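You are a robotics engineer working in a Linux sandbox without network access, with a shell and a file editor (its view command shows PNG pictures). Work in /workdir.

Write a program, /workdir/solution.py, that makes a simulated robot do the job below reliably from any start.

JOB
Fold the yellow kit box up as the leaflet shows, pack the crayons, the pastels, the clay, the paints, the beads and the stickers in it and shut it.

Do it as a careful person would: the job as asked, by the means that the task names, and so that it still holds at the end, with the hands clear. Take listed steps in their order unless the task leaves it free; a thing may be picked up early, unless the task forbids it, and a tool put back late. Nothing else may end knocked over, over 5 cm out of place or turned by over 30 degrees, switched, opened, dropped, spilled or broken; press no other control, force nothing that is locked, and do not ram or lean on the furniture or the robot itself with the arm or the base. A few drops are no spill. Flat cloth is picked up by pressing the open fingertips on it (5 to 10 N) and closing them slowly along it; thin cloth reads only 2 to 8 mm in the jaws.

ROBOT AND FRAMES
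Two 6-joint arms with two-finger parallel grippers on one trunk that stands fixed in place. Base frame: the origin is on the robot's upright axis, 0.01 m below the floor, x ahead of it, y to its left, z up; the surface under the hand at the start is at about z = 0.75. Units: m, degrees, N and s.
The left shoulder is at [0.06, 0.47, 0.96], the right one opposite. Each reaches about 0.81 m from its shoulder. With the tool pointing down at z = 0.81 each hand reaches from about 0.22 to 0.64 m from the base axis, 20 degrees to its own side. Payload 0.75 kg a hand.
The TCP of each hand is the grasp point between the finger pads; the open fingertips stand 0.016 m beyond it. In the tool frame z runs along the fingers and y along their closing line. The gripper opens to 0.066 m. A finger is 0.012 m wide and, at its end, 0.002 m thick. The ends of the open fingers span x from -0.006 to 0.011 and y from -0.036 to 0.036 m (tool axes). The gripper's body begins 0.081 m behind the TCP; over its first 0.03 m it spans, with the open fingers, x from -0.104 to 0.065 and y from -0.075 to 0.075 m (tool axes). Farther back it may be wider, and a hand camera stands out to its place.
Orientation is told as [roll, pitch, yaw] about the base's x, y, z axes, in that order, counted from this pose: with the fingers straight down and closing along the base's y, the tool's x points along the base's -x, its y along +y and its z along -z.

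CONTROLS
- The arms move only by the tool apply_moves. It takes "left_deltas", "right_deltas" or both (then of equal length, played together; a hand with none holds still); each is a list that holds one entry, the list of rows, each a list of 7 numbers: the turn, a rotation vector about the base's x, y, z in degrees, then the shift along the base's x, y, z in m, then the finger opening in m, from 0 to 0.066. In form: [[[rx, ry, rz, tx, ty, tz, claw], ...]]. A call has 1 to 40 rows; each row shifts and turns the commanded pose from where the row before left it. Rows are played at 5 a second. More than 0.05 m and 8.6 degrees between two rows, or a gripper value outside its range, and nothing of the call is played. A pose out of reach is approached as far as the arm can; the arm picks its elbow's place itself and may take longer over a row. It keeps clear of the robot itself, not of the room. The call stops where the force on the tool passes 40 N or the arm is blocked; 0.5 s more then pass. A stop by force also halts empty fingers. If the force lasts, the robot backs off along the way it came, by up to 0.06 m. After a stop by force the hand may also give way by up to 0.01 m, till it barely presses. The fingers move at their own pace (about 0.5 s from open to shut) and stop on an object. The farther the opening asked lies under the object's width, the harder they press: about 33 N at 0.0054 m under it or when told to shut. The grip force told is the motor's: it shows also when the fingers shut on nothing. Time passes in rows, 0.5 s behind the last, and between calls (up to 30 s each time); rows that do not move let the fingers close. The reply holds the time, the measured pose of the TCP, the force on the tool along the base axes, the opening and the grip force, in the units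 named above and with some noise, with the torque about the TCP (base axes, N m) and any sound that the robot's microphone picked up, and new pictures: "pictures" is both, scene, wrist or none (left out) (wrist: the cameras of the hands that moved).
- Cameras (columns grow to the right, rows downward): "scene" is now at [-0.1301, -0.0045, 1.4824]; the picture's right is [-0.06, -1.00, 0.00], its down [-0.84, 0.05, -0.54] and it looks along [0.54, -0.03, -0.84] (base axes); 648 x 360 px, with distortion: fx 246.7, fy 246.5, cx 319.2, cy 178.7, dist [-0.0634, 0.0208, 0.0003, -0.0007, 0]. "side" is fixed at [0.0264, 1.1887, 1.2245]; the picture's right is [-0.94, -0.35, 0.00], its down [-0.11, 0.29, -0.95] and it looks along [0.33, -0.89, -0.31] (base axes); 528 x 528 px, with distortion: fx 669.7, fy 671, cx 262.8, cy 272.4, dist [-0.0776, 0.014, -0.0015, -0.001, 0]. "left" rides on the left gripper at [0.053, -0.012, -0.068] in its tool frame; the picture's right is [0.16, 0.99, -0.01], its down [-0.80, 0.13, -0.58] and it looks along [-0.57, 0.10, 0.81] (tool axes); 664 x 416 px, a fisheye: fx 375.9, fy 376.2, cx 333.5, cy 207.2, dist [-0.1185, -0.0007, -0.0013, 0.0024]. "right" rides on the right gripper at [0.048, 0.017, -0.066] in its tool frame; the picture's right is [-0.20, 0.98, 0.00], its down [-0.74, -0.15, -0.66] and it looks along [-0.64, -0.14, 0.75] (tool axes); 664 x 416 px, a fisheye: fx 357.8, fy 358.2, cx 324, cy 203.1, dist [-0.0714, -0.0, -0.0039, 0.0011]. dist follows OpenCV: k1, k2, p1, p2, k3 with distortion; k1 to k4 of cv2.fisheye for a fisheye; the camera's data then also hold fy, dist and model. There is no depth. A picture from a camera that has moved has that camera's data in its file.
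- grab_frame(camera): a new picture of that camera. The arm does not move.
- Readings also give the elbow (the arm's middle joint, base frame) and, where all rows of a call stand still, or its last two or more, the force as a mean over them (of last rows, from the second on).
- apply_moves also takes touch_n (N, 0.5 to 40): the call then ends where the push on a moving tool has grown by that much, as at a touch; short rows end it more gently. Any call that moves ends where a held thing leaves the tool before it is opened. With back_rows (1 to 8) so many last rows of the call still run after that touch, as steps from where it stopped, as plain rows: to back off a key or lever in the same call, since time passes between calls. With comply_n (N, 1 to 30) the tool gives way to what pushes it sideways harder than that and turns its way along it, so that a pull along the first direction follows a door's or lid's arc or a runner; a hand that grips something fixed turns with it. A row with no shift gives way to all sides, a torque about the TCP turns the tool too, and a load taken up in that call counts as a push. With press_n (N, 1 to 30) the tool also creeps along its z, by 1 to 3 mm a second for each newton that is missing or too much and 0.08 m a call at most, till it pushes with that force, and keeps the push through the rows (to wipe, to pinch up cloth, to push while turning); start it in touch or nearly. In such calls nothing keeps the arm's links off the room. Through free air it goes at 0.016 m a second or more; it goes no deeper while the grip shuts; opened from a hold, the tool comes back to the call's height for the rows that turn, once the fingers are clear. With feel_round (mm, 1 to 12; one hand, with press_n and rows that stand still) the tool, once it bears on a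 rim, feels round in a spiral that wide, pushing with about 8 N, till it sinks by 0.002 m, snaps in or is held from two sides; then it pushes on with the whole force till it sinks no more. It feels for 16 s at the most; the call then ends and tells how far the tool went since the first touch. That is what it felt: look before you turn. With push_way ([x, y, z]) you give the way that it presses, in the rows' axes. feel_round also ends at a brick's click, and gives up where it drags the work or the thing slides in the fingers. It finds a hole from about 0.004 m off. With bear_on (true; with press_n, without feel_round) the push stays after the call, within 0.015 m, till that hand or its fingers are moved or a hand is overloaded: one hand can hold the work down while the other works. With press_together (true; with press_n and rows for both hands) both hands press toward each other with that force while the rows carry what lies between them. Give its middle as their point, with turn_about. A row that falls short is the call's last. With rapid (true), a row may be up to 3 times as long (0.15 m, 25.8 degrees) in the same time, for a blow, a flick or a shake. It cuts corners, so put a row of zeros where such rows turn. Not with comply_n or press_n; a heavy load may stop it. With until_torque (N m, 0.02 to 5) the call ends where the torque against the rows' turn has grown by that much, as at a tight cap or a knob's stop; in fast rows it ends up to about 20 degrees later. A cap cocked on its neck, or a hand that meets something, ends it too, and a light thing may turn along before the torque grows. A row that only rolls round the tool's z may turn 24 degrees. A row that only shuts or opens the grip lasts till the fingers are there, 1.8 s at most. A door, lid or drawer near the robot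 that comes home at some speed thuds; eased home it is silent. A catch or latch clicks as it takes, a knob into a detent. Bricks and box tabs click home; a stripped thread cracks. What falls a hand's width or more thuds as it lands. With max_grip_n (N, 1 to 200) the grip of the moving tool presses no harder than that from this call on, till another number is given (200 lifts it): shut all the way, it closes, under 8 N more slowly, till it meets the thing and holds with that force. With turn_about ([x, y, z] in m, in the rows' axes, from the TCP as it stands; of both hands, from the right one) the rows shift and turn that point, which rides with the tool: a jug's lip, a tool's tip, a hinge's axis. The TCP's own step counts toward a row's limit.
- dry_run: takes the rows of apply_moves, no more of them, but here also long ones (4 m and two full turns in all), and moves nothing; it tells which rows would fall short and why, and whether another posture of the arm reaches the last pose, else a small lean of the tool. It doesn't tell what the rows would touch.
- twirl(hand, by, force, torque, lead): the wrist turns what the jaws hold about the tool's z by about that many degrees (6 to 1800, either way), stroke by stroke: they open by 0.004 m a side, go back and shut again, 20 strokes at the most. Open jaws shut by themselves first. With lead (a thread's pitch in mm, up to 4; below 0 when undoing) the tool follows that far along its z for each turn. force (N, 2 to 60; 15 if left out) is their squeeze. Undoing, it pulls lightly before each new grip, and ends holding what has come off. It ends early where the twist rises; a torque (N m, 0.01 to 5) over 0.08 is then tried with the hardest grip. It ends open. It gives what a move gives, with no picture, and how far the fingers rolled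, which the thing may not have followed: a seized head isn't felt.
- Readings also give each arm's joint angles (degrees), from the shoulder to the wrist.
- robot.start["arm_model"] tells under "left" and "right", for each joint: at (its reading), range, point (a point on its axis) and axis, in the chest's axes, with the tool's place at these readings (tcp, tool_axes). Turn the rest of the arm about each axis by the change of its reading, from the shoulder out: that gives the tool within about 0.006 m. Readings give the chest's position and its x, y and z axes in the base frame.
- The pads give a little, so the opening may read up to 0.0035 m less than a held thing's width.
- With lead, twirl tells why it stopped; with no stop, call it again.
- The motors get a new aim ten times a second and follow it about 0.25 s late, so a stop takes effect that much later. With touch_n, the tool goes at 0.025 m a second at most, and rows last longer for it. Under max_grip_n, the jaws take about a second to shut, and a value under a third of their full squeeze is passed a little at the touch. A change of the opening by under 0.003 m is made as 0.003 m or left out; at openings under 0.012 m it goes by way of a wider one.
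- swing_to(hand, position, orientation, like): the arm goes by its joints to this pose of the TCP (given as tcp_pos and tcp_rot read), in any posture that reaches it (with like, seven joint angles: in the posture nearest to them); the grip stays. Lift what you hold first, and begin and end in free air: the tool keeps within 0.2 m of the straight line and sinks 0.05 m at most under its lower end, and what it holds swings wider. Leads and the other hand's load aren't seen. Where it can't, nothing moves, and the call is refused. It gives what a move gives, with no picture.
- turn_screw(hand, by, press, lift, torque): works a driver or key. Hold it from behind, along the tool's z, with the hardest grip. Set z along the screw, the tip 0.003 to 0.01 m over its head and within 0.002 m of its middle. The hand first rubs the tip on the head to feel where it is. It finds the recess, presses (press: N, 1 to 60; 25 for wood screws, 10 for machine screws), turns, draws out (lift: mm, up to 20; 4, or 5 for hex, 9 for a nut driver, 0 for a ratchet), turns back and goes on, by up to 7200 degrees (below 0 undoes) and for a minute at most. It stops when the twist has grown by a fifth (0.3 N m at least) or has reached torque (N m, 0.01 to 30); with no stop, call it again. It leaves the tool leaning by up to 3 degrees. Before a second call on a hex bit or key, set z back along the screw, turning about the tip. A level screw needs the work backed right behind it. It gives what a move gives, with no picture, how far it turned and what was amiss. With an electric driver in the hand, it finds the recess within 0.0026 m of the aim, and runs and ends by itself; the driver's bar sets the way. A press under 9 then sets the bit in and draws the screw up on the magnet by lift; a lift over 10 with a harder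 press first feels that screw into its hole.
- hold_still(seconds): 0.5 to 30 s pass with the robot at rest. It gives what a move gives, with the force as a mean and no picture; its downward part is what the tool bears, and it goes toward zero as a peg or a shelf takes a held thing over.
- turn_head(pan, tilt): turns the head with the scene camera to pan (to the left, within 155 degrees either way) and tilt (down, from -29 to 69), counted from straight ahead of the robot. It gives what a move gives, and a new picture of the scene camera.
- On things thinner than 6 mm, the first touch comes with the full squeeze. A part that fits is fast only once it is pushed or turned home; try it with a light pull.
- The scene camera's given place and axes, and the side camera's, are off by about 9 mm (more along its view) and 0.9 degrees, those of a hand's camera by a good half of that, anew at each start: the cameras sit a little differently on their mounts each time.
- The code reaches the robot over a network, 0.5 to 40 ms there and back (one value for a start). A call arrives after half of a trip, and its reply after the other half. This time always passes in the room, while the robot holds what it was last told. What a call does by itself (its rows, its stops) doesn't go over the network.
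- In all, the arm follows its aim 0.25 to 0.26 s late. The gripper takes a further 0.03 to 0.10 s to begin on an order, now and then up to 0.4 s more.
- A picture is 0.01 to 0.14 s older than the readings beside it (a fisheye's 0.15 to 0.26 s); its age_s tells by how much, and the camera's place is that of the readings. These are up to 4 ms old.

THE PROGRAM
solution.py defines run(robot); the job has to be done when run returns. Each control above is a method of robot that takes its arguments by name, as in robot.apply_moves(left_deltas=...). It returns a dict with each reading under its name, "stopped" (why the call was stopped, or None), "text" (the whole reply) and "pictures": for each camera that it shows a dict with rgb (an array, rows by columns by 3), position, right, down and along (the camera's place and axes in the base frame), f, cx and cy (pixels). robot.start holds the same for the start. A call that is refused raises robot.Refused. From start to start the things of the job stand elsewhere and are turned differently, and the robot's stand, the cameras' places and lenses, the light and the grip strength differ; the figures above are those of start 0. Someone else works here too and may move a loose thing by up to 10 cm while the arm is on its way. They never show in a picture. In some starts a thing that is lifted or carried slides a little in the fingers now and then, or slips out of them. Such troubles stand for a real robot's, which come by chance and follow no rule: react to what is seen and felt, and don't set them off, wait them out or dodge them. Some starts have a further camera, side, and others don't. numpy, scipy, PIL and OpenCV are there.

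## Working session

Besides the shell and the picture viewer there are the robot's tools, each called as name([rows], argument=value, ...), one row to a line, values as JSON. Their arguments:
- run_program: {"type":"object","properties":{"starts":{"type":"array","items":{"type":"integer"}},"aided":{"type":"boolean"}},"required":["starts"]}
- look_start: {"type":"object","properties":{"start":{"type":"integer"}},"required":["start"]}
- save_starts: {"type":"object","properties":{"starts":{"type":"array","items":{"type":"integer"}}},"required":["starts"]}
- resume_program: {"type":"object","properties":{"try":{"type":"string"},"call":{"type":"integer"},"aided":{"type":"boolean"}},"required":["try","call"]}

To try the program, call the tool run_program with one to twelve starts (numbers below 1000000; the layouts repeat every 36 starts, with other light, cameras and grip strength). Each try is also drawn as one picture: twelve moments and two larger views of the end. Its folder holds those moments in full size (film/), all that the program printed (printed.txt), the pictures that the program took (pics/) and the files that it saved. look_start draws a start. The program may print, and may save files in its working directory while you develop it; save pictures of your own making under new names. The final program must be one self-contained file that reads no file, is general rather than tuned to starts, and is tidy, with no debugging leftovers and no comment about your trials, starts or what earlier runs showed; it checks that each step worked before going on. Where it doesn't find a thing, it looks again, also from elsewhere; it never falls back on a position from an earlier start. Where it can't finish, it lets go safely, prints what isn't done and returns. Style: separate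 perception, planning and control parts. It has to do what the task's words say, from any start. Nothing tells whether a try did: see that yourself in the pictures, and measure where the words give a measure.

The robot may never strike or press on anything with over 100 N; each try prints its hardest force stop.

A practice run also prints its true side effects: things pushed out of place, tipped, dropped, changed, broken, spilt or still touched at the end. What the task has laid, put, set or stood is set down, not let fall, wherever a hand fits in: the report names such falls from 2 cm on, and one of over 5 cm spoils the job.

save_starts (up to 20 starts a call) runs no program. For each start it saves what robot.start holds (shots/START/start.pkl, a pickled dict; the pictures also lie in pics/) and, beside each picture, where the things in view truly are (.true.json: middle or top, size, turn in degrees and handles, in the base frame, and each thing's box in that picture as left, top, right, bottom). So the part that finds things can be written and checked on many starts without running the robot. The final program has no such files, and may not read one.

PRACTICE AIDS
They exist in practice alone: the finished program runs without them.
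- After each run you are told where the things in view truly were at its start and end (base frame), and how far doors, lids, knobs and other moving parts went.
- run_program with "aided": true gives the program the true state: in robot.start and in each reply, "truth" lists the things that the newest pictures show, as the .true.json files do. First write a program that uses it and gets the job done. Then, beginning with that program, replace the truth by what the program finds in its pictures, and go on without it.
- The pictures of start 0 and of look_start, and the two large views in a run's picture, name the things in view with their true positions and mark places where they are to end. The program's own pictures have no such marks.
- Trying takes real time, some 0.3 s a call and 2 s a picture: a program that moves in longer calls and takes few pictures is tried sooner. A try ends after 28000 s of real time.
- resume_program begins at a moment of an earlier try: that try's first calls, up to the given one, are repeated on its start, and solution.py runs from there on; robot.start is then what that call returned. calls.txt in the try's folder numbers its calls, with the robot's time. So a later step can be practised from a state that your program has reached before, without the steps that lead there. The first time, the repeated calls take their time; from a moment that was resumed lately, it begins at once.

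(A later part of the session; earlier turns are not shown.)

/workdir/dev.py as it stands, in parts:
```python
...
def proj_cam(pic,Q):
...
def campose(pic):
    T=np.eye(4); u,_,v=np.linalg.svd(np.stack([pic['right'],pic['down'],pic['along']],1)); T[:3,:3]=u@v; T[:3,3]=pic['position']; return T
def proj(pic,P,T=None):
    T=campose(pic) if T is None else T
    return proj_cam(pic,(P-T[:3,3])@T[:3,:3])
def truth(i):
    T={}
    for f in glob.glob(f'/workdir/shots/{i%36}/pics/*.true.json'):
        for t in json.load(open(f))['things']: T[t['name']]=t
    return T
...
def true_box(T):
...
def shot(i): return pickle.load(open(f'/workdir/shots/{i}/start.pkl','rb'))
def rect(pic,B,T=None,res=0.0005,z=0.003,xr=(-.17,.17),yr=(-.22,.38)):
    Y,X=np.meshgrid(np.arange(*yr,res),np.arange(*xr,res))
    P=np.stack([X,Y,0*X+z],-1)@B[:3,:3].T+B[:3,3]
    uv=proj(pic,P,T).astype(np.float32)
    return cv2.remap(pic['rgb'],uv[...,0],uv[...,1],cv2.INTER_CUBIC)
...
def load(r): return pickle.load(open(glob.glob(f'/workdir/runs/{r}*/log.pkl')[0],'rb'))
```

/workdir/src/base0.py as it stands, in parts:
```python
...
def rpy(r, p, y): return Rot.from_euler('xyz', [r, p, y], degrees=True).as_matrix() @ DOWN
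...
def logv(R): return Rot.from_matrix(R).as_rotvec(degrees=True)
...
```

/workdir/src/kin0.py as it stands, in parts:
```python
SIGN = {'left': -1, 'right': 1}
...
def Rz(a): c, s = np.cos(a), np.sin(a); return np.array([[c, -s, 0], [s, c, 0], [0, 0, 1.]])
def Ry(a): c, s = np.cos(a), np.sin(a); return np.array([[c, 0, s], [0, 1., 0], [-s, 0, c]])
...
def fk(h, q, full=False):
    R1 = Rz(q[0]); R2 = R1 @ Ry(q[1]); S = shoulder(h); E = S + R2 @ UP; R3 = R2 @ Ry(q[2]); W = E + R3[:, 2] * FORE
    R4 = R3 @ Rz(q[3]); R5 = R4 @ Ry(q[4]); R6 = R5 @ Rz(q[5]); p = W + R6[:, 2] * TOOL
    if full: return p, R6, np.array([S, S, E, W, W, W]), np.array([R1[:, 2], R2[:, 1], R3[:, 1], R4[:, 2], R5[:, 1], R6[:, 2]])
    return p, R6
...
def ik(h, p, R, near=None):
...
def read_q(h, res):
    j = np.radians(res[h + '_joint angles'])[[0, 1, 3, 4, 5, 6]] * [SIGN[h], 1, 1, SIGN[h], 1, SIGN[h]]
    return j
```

```bash
cd /workdir; python3 -c "
from dev import *
np.set_printoptions(precision=2,suppress=True,linewidth=200,floatmode='fixed',sign=' ')
L=load('005_start0')
for e in L[1:]:
    o=[]
    for h in ['right']:
        q=ik(h,np.array(e[h+'_tcp_pos']),rpy(*e[h+'_tcp_rot']),read_q(h,e)); qc=ik(h,*e['cmd'][h][:2],q)
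        o+=[' '.join('%d'%x for x in np.round(np.degrees(qc-q)*10)),'|',' '.join('%d'%x for x in np.round(e[h+'_mean force']))]
    print(e['tag'],':',*o)
"
```

```text
go : 1 8 -2 -5 1 0 | 1 0 3
0 +4.0 : 4 7 -5 -6 2 2 | -1 -1 2
0 +4.0 : 4 8 -6 -6 1 3 | -3 -3 0
0 +0.0 : 4 8 -6 -6 1 3 | -3 -3 0
0 +0.0 : 4 8 -6 -6 1 3 | -3 -3 0
0 -0.5 : 2 7 -5 -6 1 6 | -4 -3 0
0 -0.5 : 2 8 -5 -6 1 6 | -4 -4 0
0 -0.5 : 3 7 -4 -6 -1 7 | -5 -4 0
0 -0.5 : 2 7 -5 -6 0 6 | -5 -3 1
0 -0.5 : 1 7 -5 -5 0 5 | -2 -1 1
0 -0.5 : 1 7 -5 -5 0 5 | -6 -4 0
0 -5.0 : 2 6 -4 -3 -1 4 | -5 -3 0
0 -4.0 : -2 6 -4 -3 0 2 | -3 -2 1
0 +0.0 : -2 6 -4 -3 0 2 | -3 -1 1
0 +0.5 : 3 5 -3 -4 -3 2 | -4 -3 0
0 +0.5 : 3 6 -4 -4 0 1 | 2 1 2
0 +0.5 : 5 5 -2 -4 -1 2 | -3 -1 0
0 +0.5 : 4 5 -3 -5 2 2 | 0 0 1
0 +2.0 : 3 5 -4 -5 2 4 | 2 1 1
1 +4.0 : 3 10 -4 -6 2 3 | 1 0 4
1 +4.0 : 3 12 -7 -5 4 5 | 0 0 3
1 +0.0 : 3 12 -7 -5 4 5 | -1 -1 2
1 +0.0 : 3 12 -7 -5 4 5 | -1 -1 2
1 -0.5 : 3 6 -7 -5 2 5 | -1 -1 0
1 -0.5 : 3 2 -7 -5 1 5 | -1 -1 -2
1 -0.5 : 3 -3 -7 -5 1 5 | 3 2 -4
1 -0.5 : 3 -6 -7 -4 1 5 | 6 4 -4
1 -0.5 : 3 -4 -7 -4 2 4 | 8 4 -3
1 -0.5 : 3 -6 -7 -4 2 4 | 6 3 -3
1 -5.0 : 3 -5 -8 -4 3 4 | 5 3 -3
1 -4.0 : 3 -5 -8 -5 3 2 | 5 3 -4
1 +0.0 : 3 -5 -8 -5 3 2 | 5 3 -3
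1 +0.5 : 3 0 -8 -5 3 2 | 3 2 -2
1 +0.5 : 3 5 -7 -4 4 1 | 0 0 -1
1 +0.5 : 3 10 -7 -4 4 4 | 0 0 3
1 +0.5 : 3 11 -8 -4 3 4 | -2 -2 1
1 +2.0 : 3 11 -8 -5 3 3 | -3 -1 2
2 +4.0 : 3 9 -2 -4 2 3 | 1 0 3
2 +4.0 : 3 10 -6 -5 3 2 | 2 1 2
2 +0.0 : 3 10 -6 -5 3 2 | 3 2 2
2 +0.0 : 3 10 -6 -5 3 2 | 3 1 2
2 -0.5 : 3 10 -10 -5 0 2 | -5 -3 0
2 -0.5 : 3 10 -12 -5 1 2 | -5 -4 0
2 -0.5 : 3 9 -10 -6 1 3 | -4 -3 0
2 -0.5 : 3 8 -6 -5 -3 2 | -5 -4 1
2 -0.5 : 3 8 -12 -5 1 2 | -4 -2 0
2 -0.5 : 3 8 -7 -6 0 3 | -6 -4 -1
2 -5.0 : 3 7 -8 -5 2 3 | -6 -3 0
2 -4.0 : 2 7 -11 -3 3 1 | -7 -4 -2
2 +0.0 : 2 7 -11 -3 3 1 | -7 -5 -2
2 +0.5 : 2 7 -6 -3 3 1 | -2 -2 1
2 +0.5 : 2 7 -5 -3 1 1 | -1 -1 1
2 +0.5 : 2 7 -7 -3 5 1 | 3 1 3
2 +0.5 : 2 7 -2 -3 2 1 | 0 0 2
2 +2.0 : 2 7 -4 -3 2 0 | 3 1 3
3 +4.0 : 2 7 -5 -3 3 0 | 1 0 2
3 +4.0 : 2 7 -4 -2 2 3 | -1 -1 2
3 +0.0 : 2 7 -4 -2 2 3 | -1 0 2
3 +0.0 : 2 7 -4 -2 2 3 | -1 0 2
3 -0.5 : 2 7 -4 -4 2 2 | -4 -2 1
3 -0.5 : 2 7 -4 -3 2 1 | 2 1 3
3 -0.5 : 2 7 -5 -3 3 2 | 2 1 2
3 -0.5 : 2 7 -5 -5 3 1 | -2 -1 1
3 -0.5 : 2 7 -5 -5 3 0 | 0 0 2
3 -0.5 : 2 7 -5 -4 3 2 | -1 0 1
3 -5.0 : 2 7 -5 -4 3 2 | -1 -1 1
3 -4.0 : 2 6 -5 -5 1 2 | -1 -1 1
3 +0.0 : 2 6 -5 -5 1 2 | -1 -1 2
3 +0.5 : 2 6 -5 -4 1 2 | 0 0 2
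3 +0.5 : 2 6 -5 -4 2 4 | 2 2 2
3 +0.5 : 2 6 -4 -3 3 2 | 2 1 2
3 +0.5 : 2 7 -4 -6 3 3 | 0 0 1
3 +2.0 : 2 6 -5 -1 3 3 | -1 -1 2
4 +4.0 : 2 7 -6 -4 3 2 | -3 -2 0
4 +4.0 : 2 6 -4 -3 2 2 | 0 -1 0
4 +0.0 : 2 6 -4 -3 2 2 | -2 -1 -1
4 +0.0 : 2 6 -4 -3 2 2 | -1 -1 0
4 -0.5 : 2 7 -5 -3 -2 1 | -3 -2 1
4 -0.5 : 2 6 -5 -3 0 1 | 0 0 1
4 -0.5 : 2 6 -5 -5 1 1 | 0 0 1
4 -0.5 : 2 7 -5 -4 -3 0 | -4 -3 0
4 -0.5 : 2 7 -5 -5 -1 1 | -2 -1 1
4 -0.5 : 2 6 -5 -4 2 0 | 1 0 1
4 -5.0 : 1 6 -5 -3 -3 -1 | -5 -3 1
4 -4.0 : 0 6 -5 -3 -2 -1 | -4 -2 1
4 +0.0 : 0 6 -5 -3 -2 -1 | -4 -2 1
4 +0.5 : 0 6 -4 -3 3 -1 | -2 -1 1
4 +0.5 : 1 6 -5 -4 1 0 | -2 -2 0
4 +0.5 : 1 6 -5 -3 5 0 | 2 2 2
4 +0.5 : 1 6 -7 -3 5 0 | -2 -1 0
4 +2.0 : 1 6 -7 -4 9 1 | 2 1 0
5 +4.0 : 1 7 -7 -3 9 4 | 1 1 1
5 +4.0 : 1 7 -7 -1 4 2 | -2 -1 0
5 +0.0 : 1 7 -7 -1 4 2 | -2 -1 0
5 +0.0 : 1 7 -7 -1 4 2 | -2 -1 0
5 -0.5 : 1 6 -7 -1 1 1 | -5 -3 -1
5 -0.5 : 1 7 -7 0 2 -2 | -3 -1 0
5 -0.5 : 1 6 -7 -1 4 -2 | 0 0 1
5 -0.5 : 1 6 -7 -2 2 -2 | -5 -3 0
5 -0.5 : 1 6 -6 -1 1 -5 | -2 -1 0
5 -0.5 : 1 6 -7 0 2 -3 | -2 -1 1
5 -5.0 : 1 6 -6 -3 2 -4 | -2 -1 0
5 -4.0 : 1 6 -7 -6 3 3 | -2 -1 1
5 +0.0 : 1 6 -7 -6 3 3 | -4 -2 0
5 +0.5 : 1 6 -6 -6 3 4 | 0 0 1
5 +0.5 : 1 6 -7 -4 4 4 | 0 0 1
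5 +0.5 : 1 6 -7 -4 1 4 | -4 -2 0
5 +0.5 : 1 7 -7 -3 2 3 | -2 -1 1
5 +2.0 : 1 6 -6 -2 1 3 | -2 -1 1
hold : 1 6 -6 -2 1 3 | -2 -1 1
```

```bash
cd /workdir; cat > plot.py <<'E'
import cv2,numpy as np
COL=[(0,0,220),(0,150,0),(220,0,0),(0,160,200),(200,0,200),(160,160,0),(0,0,0)]
def plot(Y,title='',w=700,h=220,X=None,dots=False):
    Y=np.array(Y,float); Y=Y.reshape(len(Y),-1); X=np.arange(len(Y)) if X is None else np.array(X,float)
    im=np.full((h,w,3),255,np.uint8); lo,hi=np.nanmin(Y),np.nanmax(Y); hi+=1e-9
    px=40+(X-X.min())/(np.ptp(X)+1e-9)*(w-50); f=lambda y:h-15-(y-lo)/(hi-lo)*(h-30)
    st=10**np.floor(np.log10((hi-lo)/2)); st*=1 if (hi-lo)/st<10 else 2
    for g in np.arange(np.ceil(lo/st)*st,hi,st):
        cv2.line(im,(40,int(f(g))),(w,int(f(g))),(120,)*3 if abs(g)<1e-9 else (220,)*3); cv2.putText(im,'%g'%round(g,6),(0,int(f(g))+4),0,.35,(0,0,0))
    for k in range(Y.shape[1]):
        ok=np.isfinite(Y[:,k]); P=np.stack([px[ok],f(Y[ok,k])],1).astype(np.int32)
        if not dots: cv2.polylines(im,[P],False,COL[k%7],1,cv2.LINE_AA)
        for p in P: cv2.circle(im,tuple(map(int,p)),2,COL[k%7],-1)
    cv2.putText(im,title+' x:%.3g..%.3g'%(X.min(),X.max()),(60,12),0,.45,(0,0,0)); return im
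def grid(ims,c,out='/workdir/v/m.png'):
    ims=list(ims)
    while len(ims)%c: ims.append(ims[0]*0)
    cv2.imwrite(out,np.vstack([np.hstack(ims[i:i+c]) for i in range(0,len(ims),c)]))
E
python3 -c "
from dev import *; from plot import *
ims=[]
for r in ['004_start0','004_start1']:
  L=load(r)
  for h in SIGN:
    E=[e for e in L[1:] if e['tag']=='cal' and h in e['pictures']]
    ims+=[plot([logv(e['cmd'][h][1].T@rpy(*e[h+'_tcp_rot'])) for e in E],r+h+' rot tool',460),plot([logv(rpy(*e[h+'_tcp_rot'])@e['cmd'][h][1].T) for e in E],'rot base',460),plot([(e[h+'_tcp_pos']-e['cmd'][h][0])*1e3 for e in E],'pos',460)]
grid(ims,3)"
```

```text
(no output)
```

View /workdir/v/m.png

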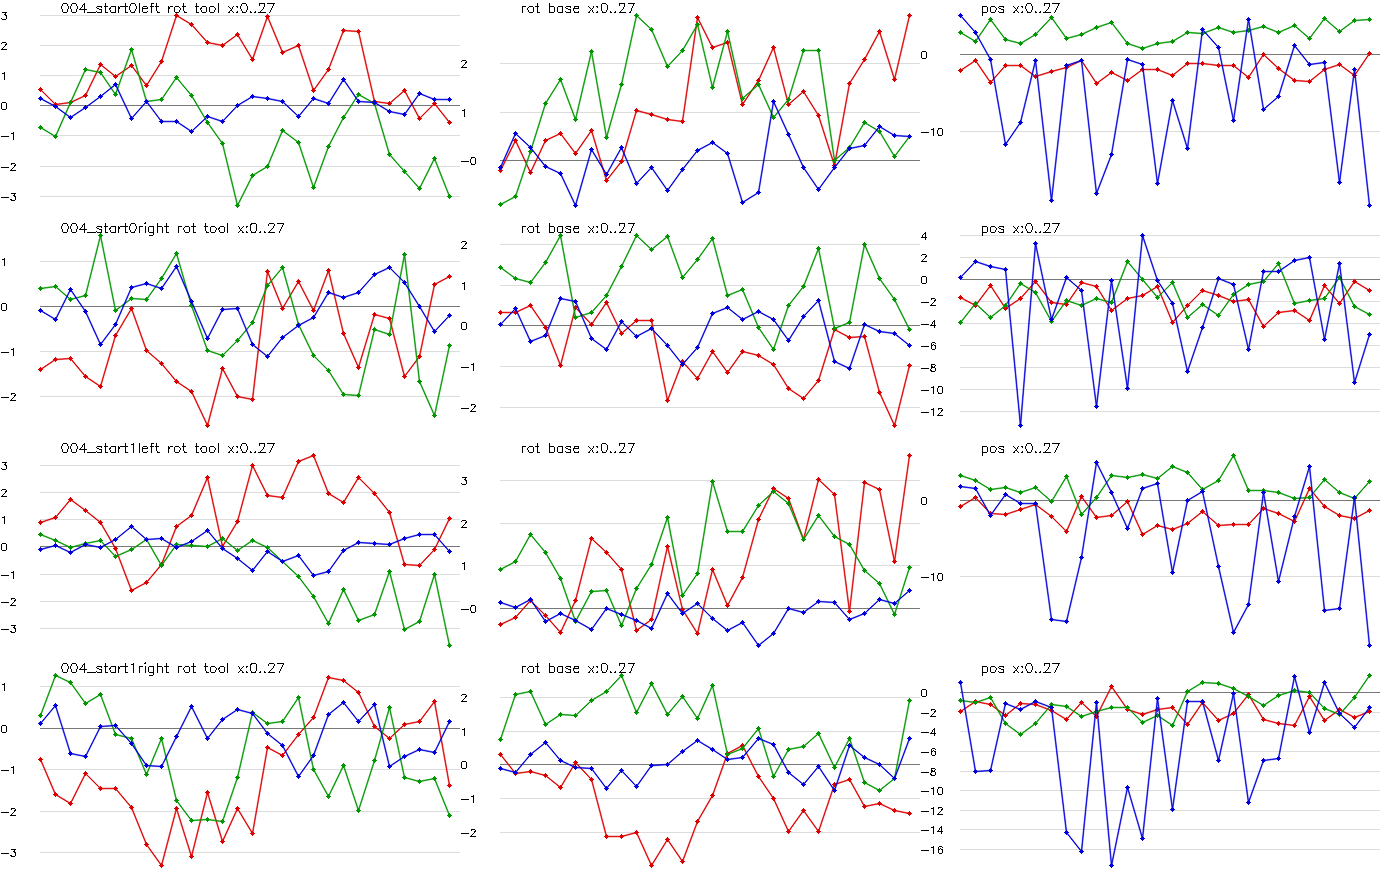

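```bash
cd /workdir; cat > fitservo.py <<'E'
from dev import *
from scipy.optimize import least_squares
G=np.array([0,0,-1.])
def grav(h,q,m):
    p,R,pts,ax=fk(h,q,True)
    tool=m[2]*R[:,2]+m[3]*R[:,0]; fore=tool+(pts[3]-pts[2]); up=fore+m[0]*(pts[2]-pts[1])+m[1]*(Rz(q[0])@Ry(q[1]))[:,0]
    return np.einsum('ij,ij->i',ax,np.cross(np.array([up,up,fore,tool,tool,tool]),G))
S=[]
for r in ['004_start0','004_start1','005_start0']:
    L=load(r)
    for h in SIGN:
        rows=[];dirn=np.zeros(6);q0=None
        for e in L:
            q=ik(h,np.array(e[h+'_tcp_pos']),rpy(*e[h+'_tcp_rot']),read_q(h,e))
            if q0 is None: qs=q;ps=np.array(e[h+'_tcp_pos']);Rs=rpy(*e[h+'_tcp_rot'])
            else:
                d=np.degrees(q-q0); ok=np.abs(d)>1.5
                if ok.any(): rows.append((q,np.sign(d)*ok,e['cmd'][h][0]-ps,e['cmd'][h][1]@Rs.T))
            q0=q
        S.append((r,h,qs,rows))
def res(x,show=False):
    m,c,f,g=x[:4],np.r_[0,x[4:9]],x[9:15],np.r_[0,x[15:20]]; out=[]
    for k,(r,h,qs,rows) in enumerate(S):
        p0,R0=fk(h,qs-np.radians(c*grav(h,qs,m)+x[20:26])); o=[]
        for q,sg,dp,dR in rows:
            qc=ik(h,p0+dp,dR@R0,q); t=grav(h,q,m)
            if qc is None or q[2]<.6: o.append(np.zeros(6)); continue
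            o.append((np.degrees(q-qc)-c*t+sg*(f+g*np.abs(t)))*np.abs(sg))
        o=np.array(o);out.append(o.ravel())
        if show:
            sg=np.array([a[1] for a in rows]); n=np.abs(sg).sum(0)
            print(r,h,'bias',o.sum(0)/n,'fr',(o*sg).sum(0)/n,'rms',np.sqrt((o**2).sum(0)/n))
    return np.concatenate(out+[x[20:26]*.3,x[15:20]*.05,x[4:9]*.005])
x0=np.r_[1.3,0,.05,0,3,3,5,5,5,np.full(6,.3),np.zeros(11)]
s=least_squares(res,x0);x=s.x
print('m',x[:4],'c',x[4:9],'f',x[9:15],'g',x[15:20],'o',x[20:]);np.set_printoptions(precision=2);res(x,True)
print(grav('right',S[1][2],x[:4]))
E
python3 fitservo.py
```

```text
m [ 0.8047 -0.0345  0.0784 -0.0026] c [ 2.5712  1.7024  3.5879  3.2185 19.6522] f [ 0.0595 -0.0565  0.1114  0.1503  0.1727  0.18  ] g [ 2.0103  0.7946  1.7246  1.066  -1.1756] o [ 0.0628 -0.2241 -0.0531 -0.05    0.0115 -0.0187]
004_start0 left bias [ 0.09 -0.02  0.13 -0.02 -0.1  -0.03] fr [ 0.05 -0.07  0.   -0.05  0.06  0.03] rms [0.15 0.22 0.41 0.25 0.32 0.25]
004_start0 right bias [ 0.05  0.08 -0.17 -0.06  0.08 -0.04] fr [-0.02  0.01 -0.01  0.05 -0.01 -0.02] rms [0.17 0.19 0.34 0.2  0.22 0.24]
004_start1 left bias [ 0.03  0.01 -0.02  0.02 -0.03 -0.01] fr [ 0.    0.   -0.03 -0.01 -0.01  0.02] rms [0.12 0.14 0.25 0.25 0.27 0.25]
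004_start1 right bias [ 0.13 -0.03  0.04 -0.07  0.02  0.04] fr [-0.01  0.05  0.02  0.    0.   -0.01] rms [0.18 0.17 0.26 0.14 0.21 0.19]
005_start0 left bias [ 0.07 -0.11  0.03 -0.09  0.04 -0.03] fr [ 0.02  0.03  0.   -0.02 -0.05 -0.06] rms [0.16 0.34 0.15 0.11 0.15 0.17]
005_start0 right bias [ 0.04 -0.08  0.03 -0.11 -0.05  0.17] fr [-0.1  -0.06  0.03  0.09 -0.12 -0.04] rms [0.15 0.14 0.16 0.14 0.28 0.26]
[ 0.    0.36  0.3   0.    0.   -0.  ]
```

```bash
cd /workdir; cat > flat.py <<'E'
from dev import *
from scipy.optimize import least_squares
TH=0.003
HALF=[(0,-.195),(.032,-.195),(.032,-.1975),(.068,-.1975),(.068,-.195),(.092,-.195),(.092,-.1485),None,(.0985,-.1463),(.134,-.1463),(.1445,-.128),(.1445,-.0883),None,(.1465,-.0883),(.1465,.0883),None,(.1445,.0883),(.1445,.127),(.134,.1447),(.0985,.1447),None,(.137,.195),(.137,.292),(.092,.308),None,(.09,.315),(.078,.357),(0,.357)]
def samples(half=HALF,step=.004):
    P=[];N=[]
    for a,b in zip(half,half[1:]):
        if a is None or b is None: continue
        a=np.array(a);b=np.array(b);l=np.linalg.norm(b-a)
        if l<.008: continue
        t=(b-a)/l;n=np.array([t[1],-t[0]])
        for s in np.linspace(.003,l-.003,max(1,int(l/step))):
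            for m in (1,-1): P.append((a+t*s)*[m,1]);N.append(n*[m,1])
    return np.c_[P,np.full(len(P),TH)],np.c_[N,np.zeros(len(N))]
P0,N0=samples()
def se3(x):
    T=np.eye(4);T[:3,:3]=Rot.from_rotvec(x[:3]).as_matrix();T[:3,3]=x[3:];return T
def feat(pic):
    im=cv2.GaussianBlur(pic['rgb'].astype(np.float32),(0,0),.8); s=im.sum(2)
    return (im[...,0]-im[...,2])/(s+30),s/3,im[...,0]-im[...,2]
def look(a,uv): return cv2.remap(a,uv[...,0].astype(np.float32),uv[...,1].astype(np.float32),cv2.INTER_LINEAR,borderValue=0)
def measure(pic,F,T,reach,P0,N0):
    P=P0.copy(); P[((T[:3,3]-P)*N0).sum(1)>0,2]=TH*.3
    uv=proj(pic,P,T); t=proj(pic,P+.001*np.cross([0,0,1],N0),T)-uv; n=np.stack([t[:,1],-t[:,0]],1); n/=np.linalg.norm(n,axis=1)[:,None]
    n*=np.sign(((proj(pic,P+.001*N0,T)-uv)*n).sum(1))[:,None]
    s=np.arange(-reach-3,reach+3.1,.5); g=uv[:,None]+n[:,None]*s[None,:,None]
    c=look(F[0],g); v=look(F[1],g); d=look(F[2],g)
    ok=(c[:,:-12]>.14)&(c[:,12:]<.06)&(v[:,:-12]>50)&(v[:,12:]>45)&(v[:,12:]>.45*v[:,:-12])&(v[:,:-12]>.55*v[:,12:])
    sc=(d[:,4:-8]-d[:,8:-4]); k=np.argmax(sc*ok,1); i=np.arange(len(k)); good=ok[i,k]&(k>0)&(k<sc.shape[1]-1); k=np.clip(k,1,sc.shape[1]-2)
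    a,b,e=sc[i,k-1],sc[i,k],sc[i,k+1]; good&=(b>=a)&(b>=e)
    off=s[k+6]+.25*(a-e)/np.minimum(a-2*b+e,-1e-6)
    return P[good],(uv+n*off[:,None])[good],n[good],good
def fit(pic,T,P0=P0,N0=N0,coarse=True):
    F=feat(pic)
    if coarse:
        m=np.where(F[1]>55,np.where(F[0]>.14,1,-1),0).astype(np.float32); m=cv2.GaussianBlur(m,(0,0),3)
        Q=(np.r_[P0[::3]-.01*N0[::3],P0[::3]+.01*N0[::3]]-T[:3,3])@T[:3,:3]; w=np.repeat([1,-1],len(Q)//2)
        g=np.radians(np.stack(np.meshgrid(np.arange(-10,10.1,1),np.arange(-10,10.1,1),np.arange(-6,7,2)),-1).reshape(-1,3))
        sc=look(m,proj_cam(pic,Q@Rot.from_rotvec(g).as_matrix()))@w
        T=T@se3(np.r_[g[np.argmax(sc)],0,0,0])
    for reach in (16,10,5,3,3):
        P,uv,n,good=measure(pic,F,T,reach,P0,N0)
        if len(P)<20: return T,P,uv,n,good,None
        r=least_squares(lambda x:np.r_[((proj(pic,P,T@se3(x))-uv)*n).sum(1),x[:3]*10,x[3:]*100],np.zeros(6),loss='cauchy',f_scale=reach/5)
        T=T@se3(r.x)
    return T,P,uv,n,good,r
if __name__=='__main__':
    acc=0;W=0;out=[]
    for r,i in [('004_start0',0),('004_start1',1)]:
        B=true_box(truth(i))
        for k,e in enumerate(load(r)):
            for h,pic in e.get('pictures',{}).items():
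                if h not in SIGN: continue
                T0=np.linalg.inv(B)@campose(pic); T,P,uv,n,good,s=fit(pic,T0)
                if s is None: continue
                sd=np.sqrt(np.diag(np.linalg.inv(s.jac.T@s.jac))); e1=np.median(np.abs(s.fun))
                out.append((r,k,h,T,len(P),e1,sd[3:].max()))
                if len(P)>130 and e1<.7:
                    im=rect(pic,np.eye(4),T,res=.0003,xr=(-.156,.156),yr=(-.21,.369)).astype(np.float32); w=(cv2.erode(im.mean(2),np.ones((25,25)))>65)[...,None]*1.
                    Y,X=np.meshgrid(np.arange(-.21,.369,.0003),np.arange(-.156,.156,.0003)); d=np.sqrt((X-T[0,3])**2+(Y-T[1,3])**2+T[2,3]**2)
                    w=w*((T[2,3]/d)**8/d**3)[...,None]; acc=acc+im*w;W=W+w
    print(np.array([o[4] for o in out]),np.round([o[5] for o in out],1))
    acc=acc+np.roll(acc[::-1],1,0);W=W+np.roll(W[::-1],1,0)
    im=np.clip(acc/(W+1e-9),0,255).astype(np.uint8)[...,::-1].copy(); cv2.imwrite('v/mosaic.png',im)
    for p in P0: cv2.circle(im,(round((p[1]+.21)/.0003),round((p[0]+.156)/.0003)),1,(0,0,255),-1)
    cv2.imwrite('v/m.png',im[520:])
E
time python3 flat.py
```

```text
[296 327 193 209 200 253 171 174 195 219 174 161 235 208 234 163 195 207 164 163 129 189 189 254 207 135 181 161 137 159 194 203 195 118 154 176 122 176 153 185 177 180 168 174 130 150 204 191 130
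  98 144 172 170 146 206 137 142 176 218 232 204 177 185 120 178 156 153 133 158 195 212 211 188 160 157 193 190 128 117 154 197 171 175 126  91 154 168 117 229 226 221 177 146 154 166 182 144 130
 156 161 105 138 143 192 168 129 128 139 126 125 147 196 128 199 158 215] [0.3 0.3 0.3 0.2 0.2 0.4 0.3 0.3 0.2 0.3 0.2 0.3 0.3 0.3 0.2 0.3 0.2 0.3 0.1 0.2 0.3 0.2 0.2 0.3 0.2 0.2 0.2 0.1 0.1 0.1 0.3 0.2 0.2 0.1 0.2 0.2 0.2 0.2 0.1 0.2 0.2 0.2 0.2 0.3 0.1 0.1 0.2 0.3 0.2
 0.1 0.3 0.2 0.3 0.1 0.2 0.2 0.3 0.2 0.3 0.3 0.3 0.2 0.2 0.1 0.4 0.2 0.2 0.1 0.2 0.3 0.2 0.3 0.1 0.4 0.1 0.3 0.3 0.1 0.1 0.2 0.3 0.3 0.3 0.3 0.1 0.1 0.1 0.2 0.2 0.2 0.2 0.2 0.1 0.1 0.1 0.2 0.2 0.2
 0.2 0.3 0.1 0.2 0.1 0.3 0.2 0.2 0.2 0.1 0.1 0.2 0.4 0.2 0.1 0.2 0.1 0.2]
real	0m25.196s
user	0m34.258s
sys	0m3.296s
```

View /workdir/v/m.png

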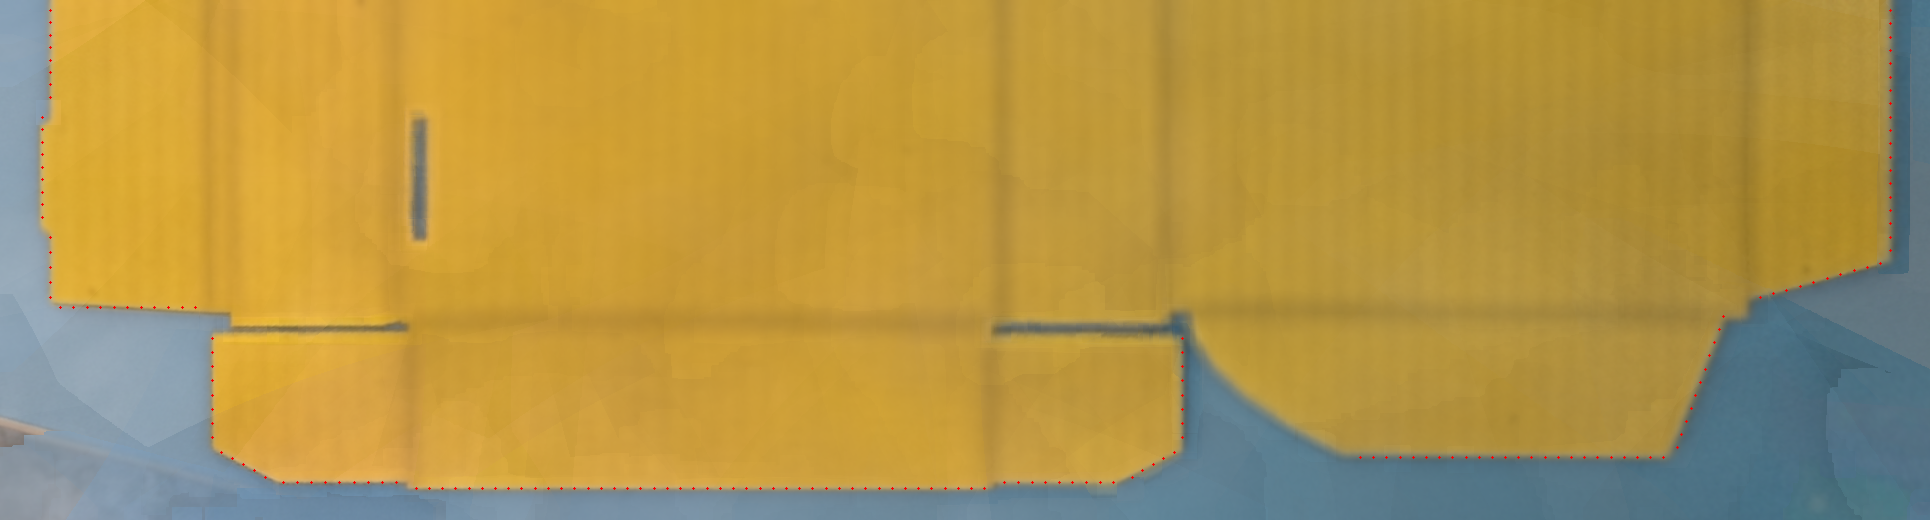

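```bash
cd /workdir; python3 - <<'E'
import re
s=open('flat.py').read()
s=re.sub(r"HALF=\[.*\]\n","HALF=[(0,-.195),(.036,-.195),(.038,-.1975),(.068,-.1975),(.070,-.195),(.0905,-.195),(.0935,-.1485),None,(.1,-.1465),(.135,-.1465),(.145,-.127),(.145,-.0883),None,(.1465,-.0883),(.1465,.0883),None,(.145,.0883),(.145,.125),(.135,.1445),(.1,.1445),None,(.108,.1535),(.122,.168),(.137,.193),(.137,.291),(.096,.308),None,(.09,.315),(.0785,.357),(0,.357)]\n",s,1)
open('flat.py','w').write(s)
E
cat > fitkin.py <<'E'
from flat import *
import os
G=np.array([0,0,-1.])
def grav(h,q,m=(.8,-.0345,.0784,-.0026)):
    p,R,pts,ax=fk(h,q,True)
    tool=m[2]*R[:,2]+m[3]*R[:,0]; fore=tool+(pts[3]-pts[2]); up=fore+m[0]*(pts[2]-pts[1])+m[1]*(Rz(q[0])@Ry(q[1]))[:,0]
    return np.einsum('ij,ij->i',ax,np.cross(np.array([up,up,fore,tool,tool,tool]),G))
def mk(p,R): T=np.eye(4);T[:3,:3]=R;T[:3,3]=p;return T
inv=np.linalg.inv
if not os.path.exists('kin.pkl'):
    D={};RES=[[] for _ in P0]
    for r,i in [('004_start0',0),('004_start1',1)]:
        B=true_box(truth(i));L=load(r)
        for a,e in zip(L,L[1:]):
            for h,pic in e.get('pictures',{}).items():
                if h not in SIGN: continue
                T,P,uv,n,good,s=fit(pic,inv(B)@campose(pic))
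                A=mk(e[h+'_tcp_pos'],rpy(*e[h+'_tcp_rot'])); q=ik(h,A[:3,3],A[:3,:3],read_q(h,e))
                for j,f,p in zip(np.flatnonzero(good),s.fun,P): RES[j].append(-f*np.linalg.norm(p-T[:3,3])/360)
                k=np.abs(s.fun[:-6])<1.
                D.setdefault((i,h),[]).append(dict(q=q,dq=q-read_q(h,a),M=inv(A)@campose(pic),B=B,T=T,P=P[k],uv=uv[k],n=n[k],pic={a:b for a,b in pic.items() if a!='rgb'},H=s.jac.T@s.jac))
    pickle.dump(D,open('kin.pkl','wb'))
    print(np.round([np.median(a+b)*1e4 for a,b in zip(RES[::2],RES[1::2])]).astype(int))
D=pickle.load(open('kin.pkl','rb'))
np.set_printoptions(precision=2,suppress=True,linewidth=200,floatmode='fixed')
def lg(T): return np.r_[Rot.from_matrix(T[:3,:3]).as_rotvec(),T[:3,3]]
U=np.r_[np.full(3,np.pi/180),np.full(3,1e-3)]
def go(on,show=True):
  print('---',on)
  for (i,h),V in D.items():
    M=V[0]['M']
    def pose(x,v):
        t=grav(h,v['q']); q=v['q']+np.radians(x[:6]+x[12:18]*t+x[18:24]*np.tanh(t/.003)+x[24:30]*np.clip(v['dq']/.03,-1,1))
        return se3(x[30:36]*U)@inv(v['B'])@mk(*fk(h,q))@M@se3(x[6:12]*U)
    pr=np.repeat([.02,.02]+[.02 if k in on else 1e3 for k in 'cbd']+[.02 if 'B' in on else 3],6)
    Ls=[np.linalg.cholesky(v['H']).T for v in V]
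    def res(x): return np.concatenate([l@lg(inv(v['T'])@pose(x,v))/10 for l,v in zip(Ls,V)]+[x*pr])
    s=least_squares(res,np.zeros(36));x=s.x
    tip=inv(M)@[0,0,.016,1]
    E=np.array([np.r_[((v['T']-pose(x,v))@tip)[:3]*1e3,M[:3,:3]@np.degrees(lg(inv(v['T'])@pose(x,v))[:3])] for v in V])
    print(i,h,'cost %.0f'%s.cost,'rms',np.sqrt((E**2).mean(0)))
    if show:
        for k,n in enumerate(['q','cam','c','b','d','B']):
            if k<2 or n in on+'B': print('     ',n,x[6*k:6*k+6])
if __name__=='__main__':
    go('',0);go('c',0);go('cb',0);go('cd',0);go('cbd');go('cbdB',0)
E
time python3 fitkin.py
```

```text
[-1 -1 -1 -1 -1 -1 -1 -1  0  2  2  2  2  2  2  2  0 -1 -1 -1 -1  0  1  1  1  0  1  0  0  0 -1 -1  2  2  2  1  2  2  1  0 -2 -2 -1 -2 -2 -4 -4 -4 -4 -3 -4 -4 -4 -3 -3 -1 -1 -1  0  0  0  0  0  0  0  0
  0  0  0  0  0  0  0  0  0  0  0  0  0  0  1  1  1  1  1  1  1  1  1  1  2  2  2  2  2  2  2  0  0  0  1  2  3  2  3  3  3  2  2  2  3  3 -1  0 -1 -1  0  0  0 -1  3  5  4  3  0 -3 -2 -1 -2 -4 -6 -8
 -8 -7 -7 -6 -6 -6 -5 -5 -5 -5 -5 -4 -4 -4 -3 -3 -3 -3 -3 -2 -2 -2 -1 -2  1  2  2  1  1  1  1  0  0 -1 -1 -1 -2 -2 -1 -1 -1 -1 -1 -1 -2 -1  2  2  1  2  2  2  2  2  1  1  2  2  2  2  2  2  2  2]
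--- 
0 left cost 9 rms [2.47 3.25 1.94 0.44 0.45 0.33]
0 right cost 25 rms [2.04 2.36 1.66 0.39 0.32 0.34]
1 left cost 16 rms [2.36 3.78 1.66 0.35 0.43 0.41]
1 right cost 12 rms [3.02 2.32 0.91 0.42 0.62 0.43]
--- c
0 left cost 8 rms [2.34 3.12 1.99 0.43 0.43 0.32]
0 right cost 18 rms [1.88 2.43 1.45 0.40 0.30 0.36]
1 left cost 14 rms [2.36 3.77 1.67 0.36 0.43 0.39]
1 right cost 9 rms [3.15 2.27 1.00 0.43 0.63 0.41]
--- cb
0 left cost 8 rms [2.34 3.11 1.99 0.43 0.43 0.33]
0 right cost 17 rms [1.88 2.41 1.45 0.40 0.30 0.37]
1 left cost 14 rms [2.36 3.79 1.67 0.36 0.43 0.39]
1 right cost 9 rms [3.14 2.26 0.99 0.43 0.62 0.41]
--- cd
0 left cost 8 rms [2.33 3.10 1.96 0.43 0.43 0.32]
0 right cost 17 rms [1.82 2.34 1.39 0.39 0.30 0.35]
1 left cost 12 rms [2.35 3.81 1.67 0.36 0.43 0.34]
1 right cost 9 rms [3.17 2.14 1.00 0.43 0.62 0.39]
--- cbd
0 left cost 8 rms [2.32 3.10 1.97 0.43 0.42 0.32]
      q [-1.21  0.59 -0.53  3.68  0.66 -0.88]
      cam [-0.24  0.02  0.24 -1.52 -2.84 -7.62]
      c [ 0.00 -1.08  0.91 -0.52  1.15 -0.14]
      b [-0.00  0.59 -0.53 -0.00 -0.07 -0.10]
      d [-0.00 -0.01  0.00 -0.01  0.00  0.03]
      B [ 0.03  0.24 -0.03 -0.01  0.01 -0.01]
0 right cost 16 rms [1.82 2.29 1.38 0.38 0.30 0.35]
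      q [-0.31 -0.87  1.12  2.12 -2.63 -3.17]
      cam [  0.42  -0.90   1.05  -3.39  -2.46 -13.53]
      c [ 0.00  3.06 -4.36 -3.77  3.55  0.14]
      b [-0.00 -0.87  1.12  0.09 -0.03  0.16]
      d [ 0.01 -0.01 -0.01  0.04  0.04  0.09]
      B [ 0.02  0.29 -0.64  0.09  0.03 -0.01]
1 left cost 12 rms [2.35 3.80 1.67 0.36 0.43 0.35]
      q [-1.16 -0.14  0.13  1.53 -2.47  0.80]
      cam [ 0.46  1.62 -2.22  4.23  0.26  1.87]
      c [ 0.00  0.31  1.06  5.03 -2.85  0.03]
      b [ 0.00 -0.14  0.13  0.00 -0.02 -0.13]
      d [-0.01 -0.01  0.01 -0.01 -0.02  0.20]
      B [ 0.22  0.19  0.39  0.06 -0.03 -0.01]
1 right cost 9 rms [3.17 2.14 0.98 0.42 0.62 0.39]
      q [-0.74  0.13  0.24  1.09  1.27  0.79]
      cam [-0.43  0.05  0.14  0.61 -4.34  4.41]
      c [ 0.00  0.60 -3.15 -6.43  1.09 -0.07]
      b [-0.00  0.13  0.24 -0.01  0.02 -0.19]
      d [-0.04  0.00  0.01  0.00  0.02 -0.08]
      B [ 0.53  0.19  0.22 -0.07 -0.03  0.00]
--- cbdB
0 left cost 7 rms [2.39 3.02 2.03 0.46 0.42 0.32]
0 right cost 11 rms [2.18 2.21 1.42 0.46 0.32 0.34]
1 left cost 10 rms [2.44 3.84 1.63 0.36 0.48 0.33]
1 right cost 5 rms [3.16 2.29 0.81 0.43 0.59 0.39]<stdin>:3: DeprecationWarning: 'count' is passed as positional argument

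real	0m35.444s
user	0m41.545s
sys	0m0.949s
```

```bash
cd /workdir; cat > fing.py <<'E'
from fitkin import *
# near-outer x,y, slopes ; far-inner x,y, slopes ; tip y, tip z slope
G0=np.array([.006,.0015,.29,.37,-.004,0,-.29,.1,0,0])
def lines(g,w):
    P=[];Dn=[];I=[]
    s=np.arange(.002,.04,.0015)
    for m in (1,-1):
        for x,y,a,b in (g[:4],g[4:8]):
            P.append(np.c_[x+a*s,m*(w/2+y+b*s),.016-s]);Dn.append(np.tile([a,m*b,-1],(len(s),1)));I.append(np.c_[0*s+.001,m*(w/2+.0008+.23*s),.016-s])
        t=np.linspace(-.0025,.0045,12);P.append(np.c_[t,0*t+m*(w/2+g[8]),.016+g[9]*t]);Dn.append(np.tile([1,0,g[9]],(12,1)));I.append(P[-1]-[0,0,.002])
    return map(np.concatenate,(P,Dn,I))
def fmeas(pic,V,M,g,w,reach):
    P,Dn,I=lines(g,w);uv=proj(pic,P,M);t=proj(pic,P+Dn*.001,M)-uv;n=np.stack([t[:,1],-t[:,0]],1);n/=np.linalg.norm(n,axis=1)[:,None]
    n*=-np.sign(((proj(pic,I,M)-uv)*n).sum(1))[:,None]
    s=np.arange(-reach-3,reach+3.1,.5);v=look(V,uv[:,None]+n[:,None]*s[None,:,None])
    ok=(v[:,:-12]<.6*v[:,12:])&(v[:,:-12]<90);sc=v[:,8:-4]-v[:,4:-8];k=np.argmax(sc*ok,1);i=np.arange(len(k));good=ok[i,k]&(k>0)&(k<sc.shape[1]-1);k=np.clip(k,1,sc.shape[1]-2)
    a,b,e=sc[i,k-1],sc[i,k],sc[i,k+1];good&=(b>=a)&(b>=e);off=s[k+6]+.25*(a-e)/np.minimum(a-2*b+e,-1e-6)
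    return good,(uv+n*off[:,None])[good],n[good]
def ffit(pic,M0,g,w,x=None):
    V=cv2.GaussianBlur(pic['rgb'].max(2).astype(np.float32),(0,0),.8)
    if x is None:
        P,Dn,I=lines(g,w);Vb=cv2.GaussianBlur(np.log(V+20),(0,0),2);k=slice(0,None,3)
        uv=proj(pic,P,M0);t=proj(pic,P+Dn*.001,M0)-uv;n=np.stack([t[:,1],-t[:,0]],1);n/=np.linalg.norm(n,axis=1)[:,None];n*=-np.sign(((proj(pic,I,M0)-uv)*n).sum(1))[:,None]
        gr=np.stack(np.meshgrid(np.arange(-12,12.1,1),np.arange(-12,12.1,1),np.arange(-21,21.1,3)),-1).reshape(-1,3)
        u=proj_cam(pic,((P[k]-M0[:3,3])@M0[:3,:3])[None]-gr[:,None]*1e-3)
        x=np.r_[0,0,0,gr[np.argmax((look(Vb,u+4*n[k])-look(Vb,u-4*n[k])).sum(1))]]
    for reach in (10,5,3):
        good,uv,n=fmeas(pic,V,M0@se3(x*U),g,w,reach);P=next(lines(g,w))[good]
        r=least_squares(lambda x:np.r_[((proj(pic,P,M0@se3(x*U))-uv)*n).sum(1),x[:3]*4,x[3:]*.1],x,loss='soft_l1',f_scale=reach/4);x=r.x
    return x,good,uv,n,r
if __name__=='__main__':
    S=[]
    for i in range(40):
        s=shot(i)
        for h in SIGN: S.append((s['pictures'][h],inv(mk(s[h+'_tcp_pos'],rpy(*s[h+'_tcp_rot'])))@campose(s['pictures'][h]),s[h+'_width']))
    g=G0.copy();X=[None]*80
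    for it in range(4):
        H=np.eye(10)*1e2;H[8,8]=1e14;bb=np.zeros(10);E=[]
        for k,(pic,M,w) in enumerate(S):
            X[k],good,uv,n,r=ffit(pic,M,g,w,X[k] if it>1 else None)
            f=lambda z:np.r_[((proj(pic,next(lines(z[6:],w))[good],M@se3(z[:6]*U))-uv)*n).sum(1),z[:3]*4,z[3:6]*[.6,.6,.3]]
            z=np.r_[X[k],g];f0=f(z);J=np.stack([(f(z+d)-f0)/1e-6 for d in np.eye(16)*1e-6],1);wt=1/np.sqrt(1+f0**2);wt[-6:]=1;J*=wt[:,None];A=J.T@J;b=J.T@(f0*wt)
            K=A[6:,:6]@inv(A[:6,:6]);H+=A[6:,6:]-K@A[:6,6:];bb+=b[6:]-K@b[:6];E.append(np.median(np.abs(f0)))
        g-=np.linalg.solve(H,bb);print(g*[1e3,1e3,100,100,1e3,1e3,100,100,1e3,100],np.median(E),np.max(E),np.mean(X,0),np.std(X,0))
    print(np.array(X[:4]));print('mount',np.min([s[1][:3,3] for s in S],0)*1e3,np.max([s[1][:3,3] for s in S],0)*1e3)
    ims=[]
    for k in [0,1,int(np.argmax(E)),9]:
        pic,M,w=S[k];im=pic['rgb'][...,::-1].copy()
        for p in proj(pic,next(lines(g,w)),M@se3(X[k]*U)): cv2.circle(im,tuple(map(round,p)),1,(0,0,255),-1)
        ims.append(im)
    from plot import grid;grid(ims,2)
E
time python3 fing.py
```

```text
[  7.59   1.77  20.56  41.78  -2.20  -0.05 -35.42   9.74  -0.00  -0.88] 0.24093222153035515 0.40503025353475686 [-3.14  0.02  0.03  0.09 -3.68  0.88] [0.50 0.26 0.79 2.71 2.88 6.97]
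[  7.64   1.75  20.38  42.66  -2.19  -0.05 -35.59   9.74  -0.00   1.08] 0.10082917468230815 0.13799344653928425 [0.06 0.05 0.02 0.06 0.31 0.37] [0.31 0.21 0.30 2.71 3.20 6.88]
[  7.64   1.74  20.38  42.67  -2.18  -0.06 -35.60   9.74  -0.00   1.66] 0.09286029807016384 0.13041516452816782 [0.00 0.05 0.02 0.06 0.15 0.44] [0.30 0.21 0.30 2.72 3.23 6.88]
[  7.64   1.74  20.39  42.66  -2.18  -0.06 -35.60   9.74  -0.00   1.74] 0.09301953242279182 0.1465293021489285 [0.00 0.05 0.02 0.06 0.15 0.45] [0.30 0.21 0.30 2.72 3.23 6.88]
[[-0.06 -0.03  0.50 -1.62 -1.84 -7.60]
 [ 0.47 -0.08  0.25 -4.54 -3.79 -9.56]
 [ 0.40  0.22 -0.40  6.54  0.58  2.72]
 [-0.27  0.17 -0.31 -0.11 -3.90  5.36]]
mount [ 43.28 -20.95 -70.51] [ 57.17  20.22 -60.06]
real	0m10.586s
user	0m9.858s
sys	0m1.140s
```

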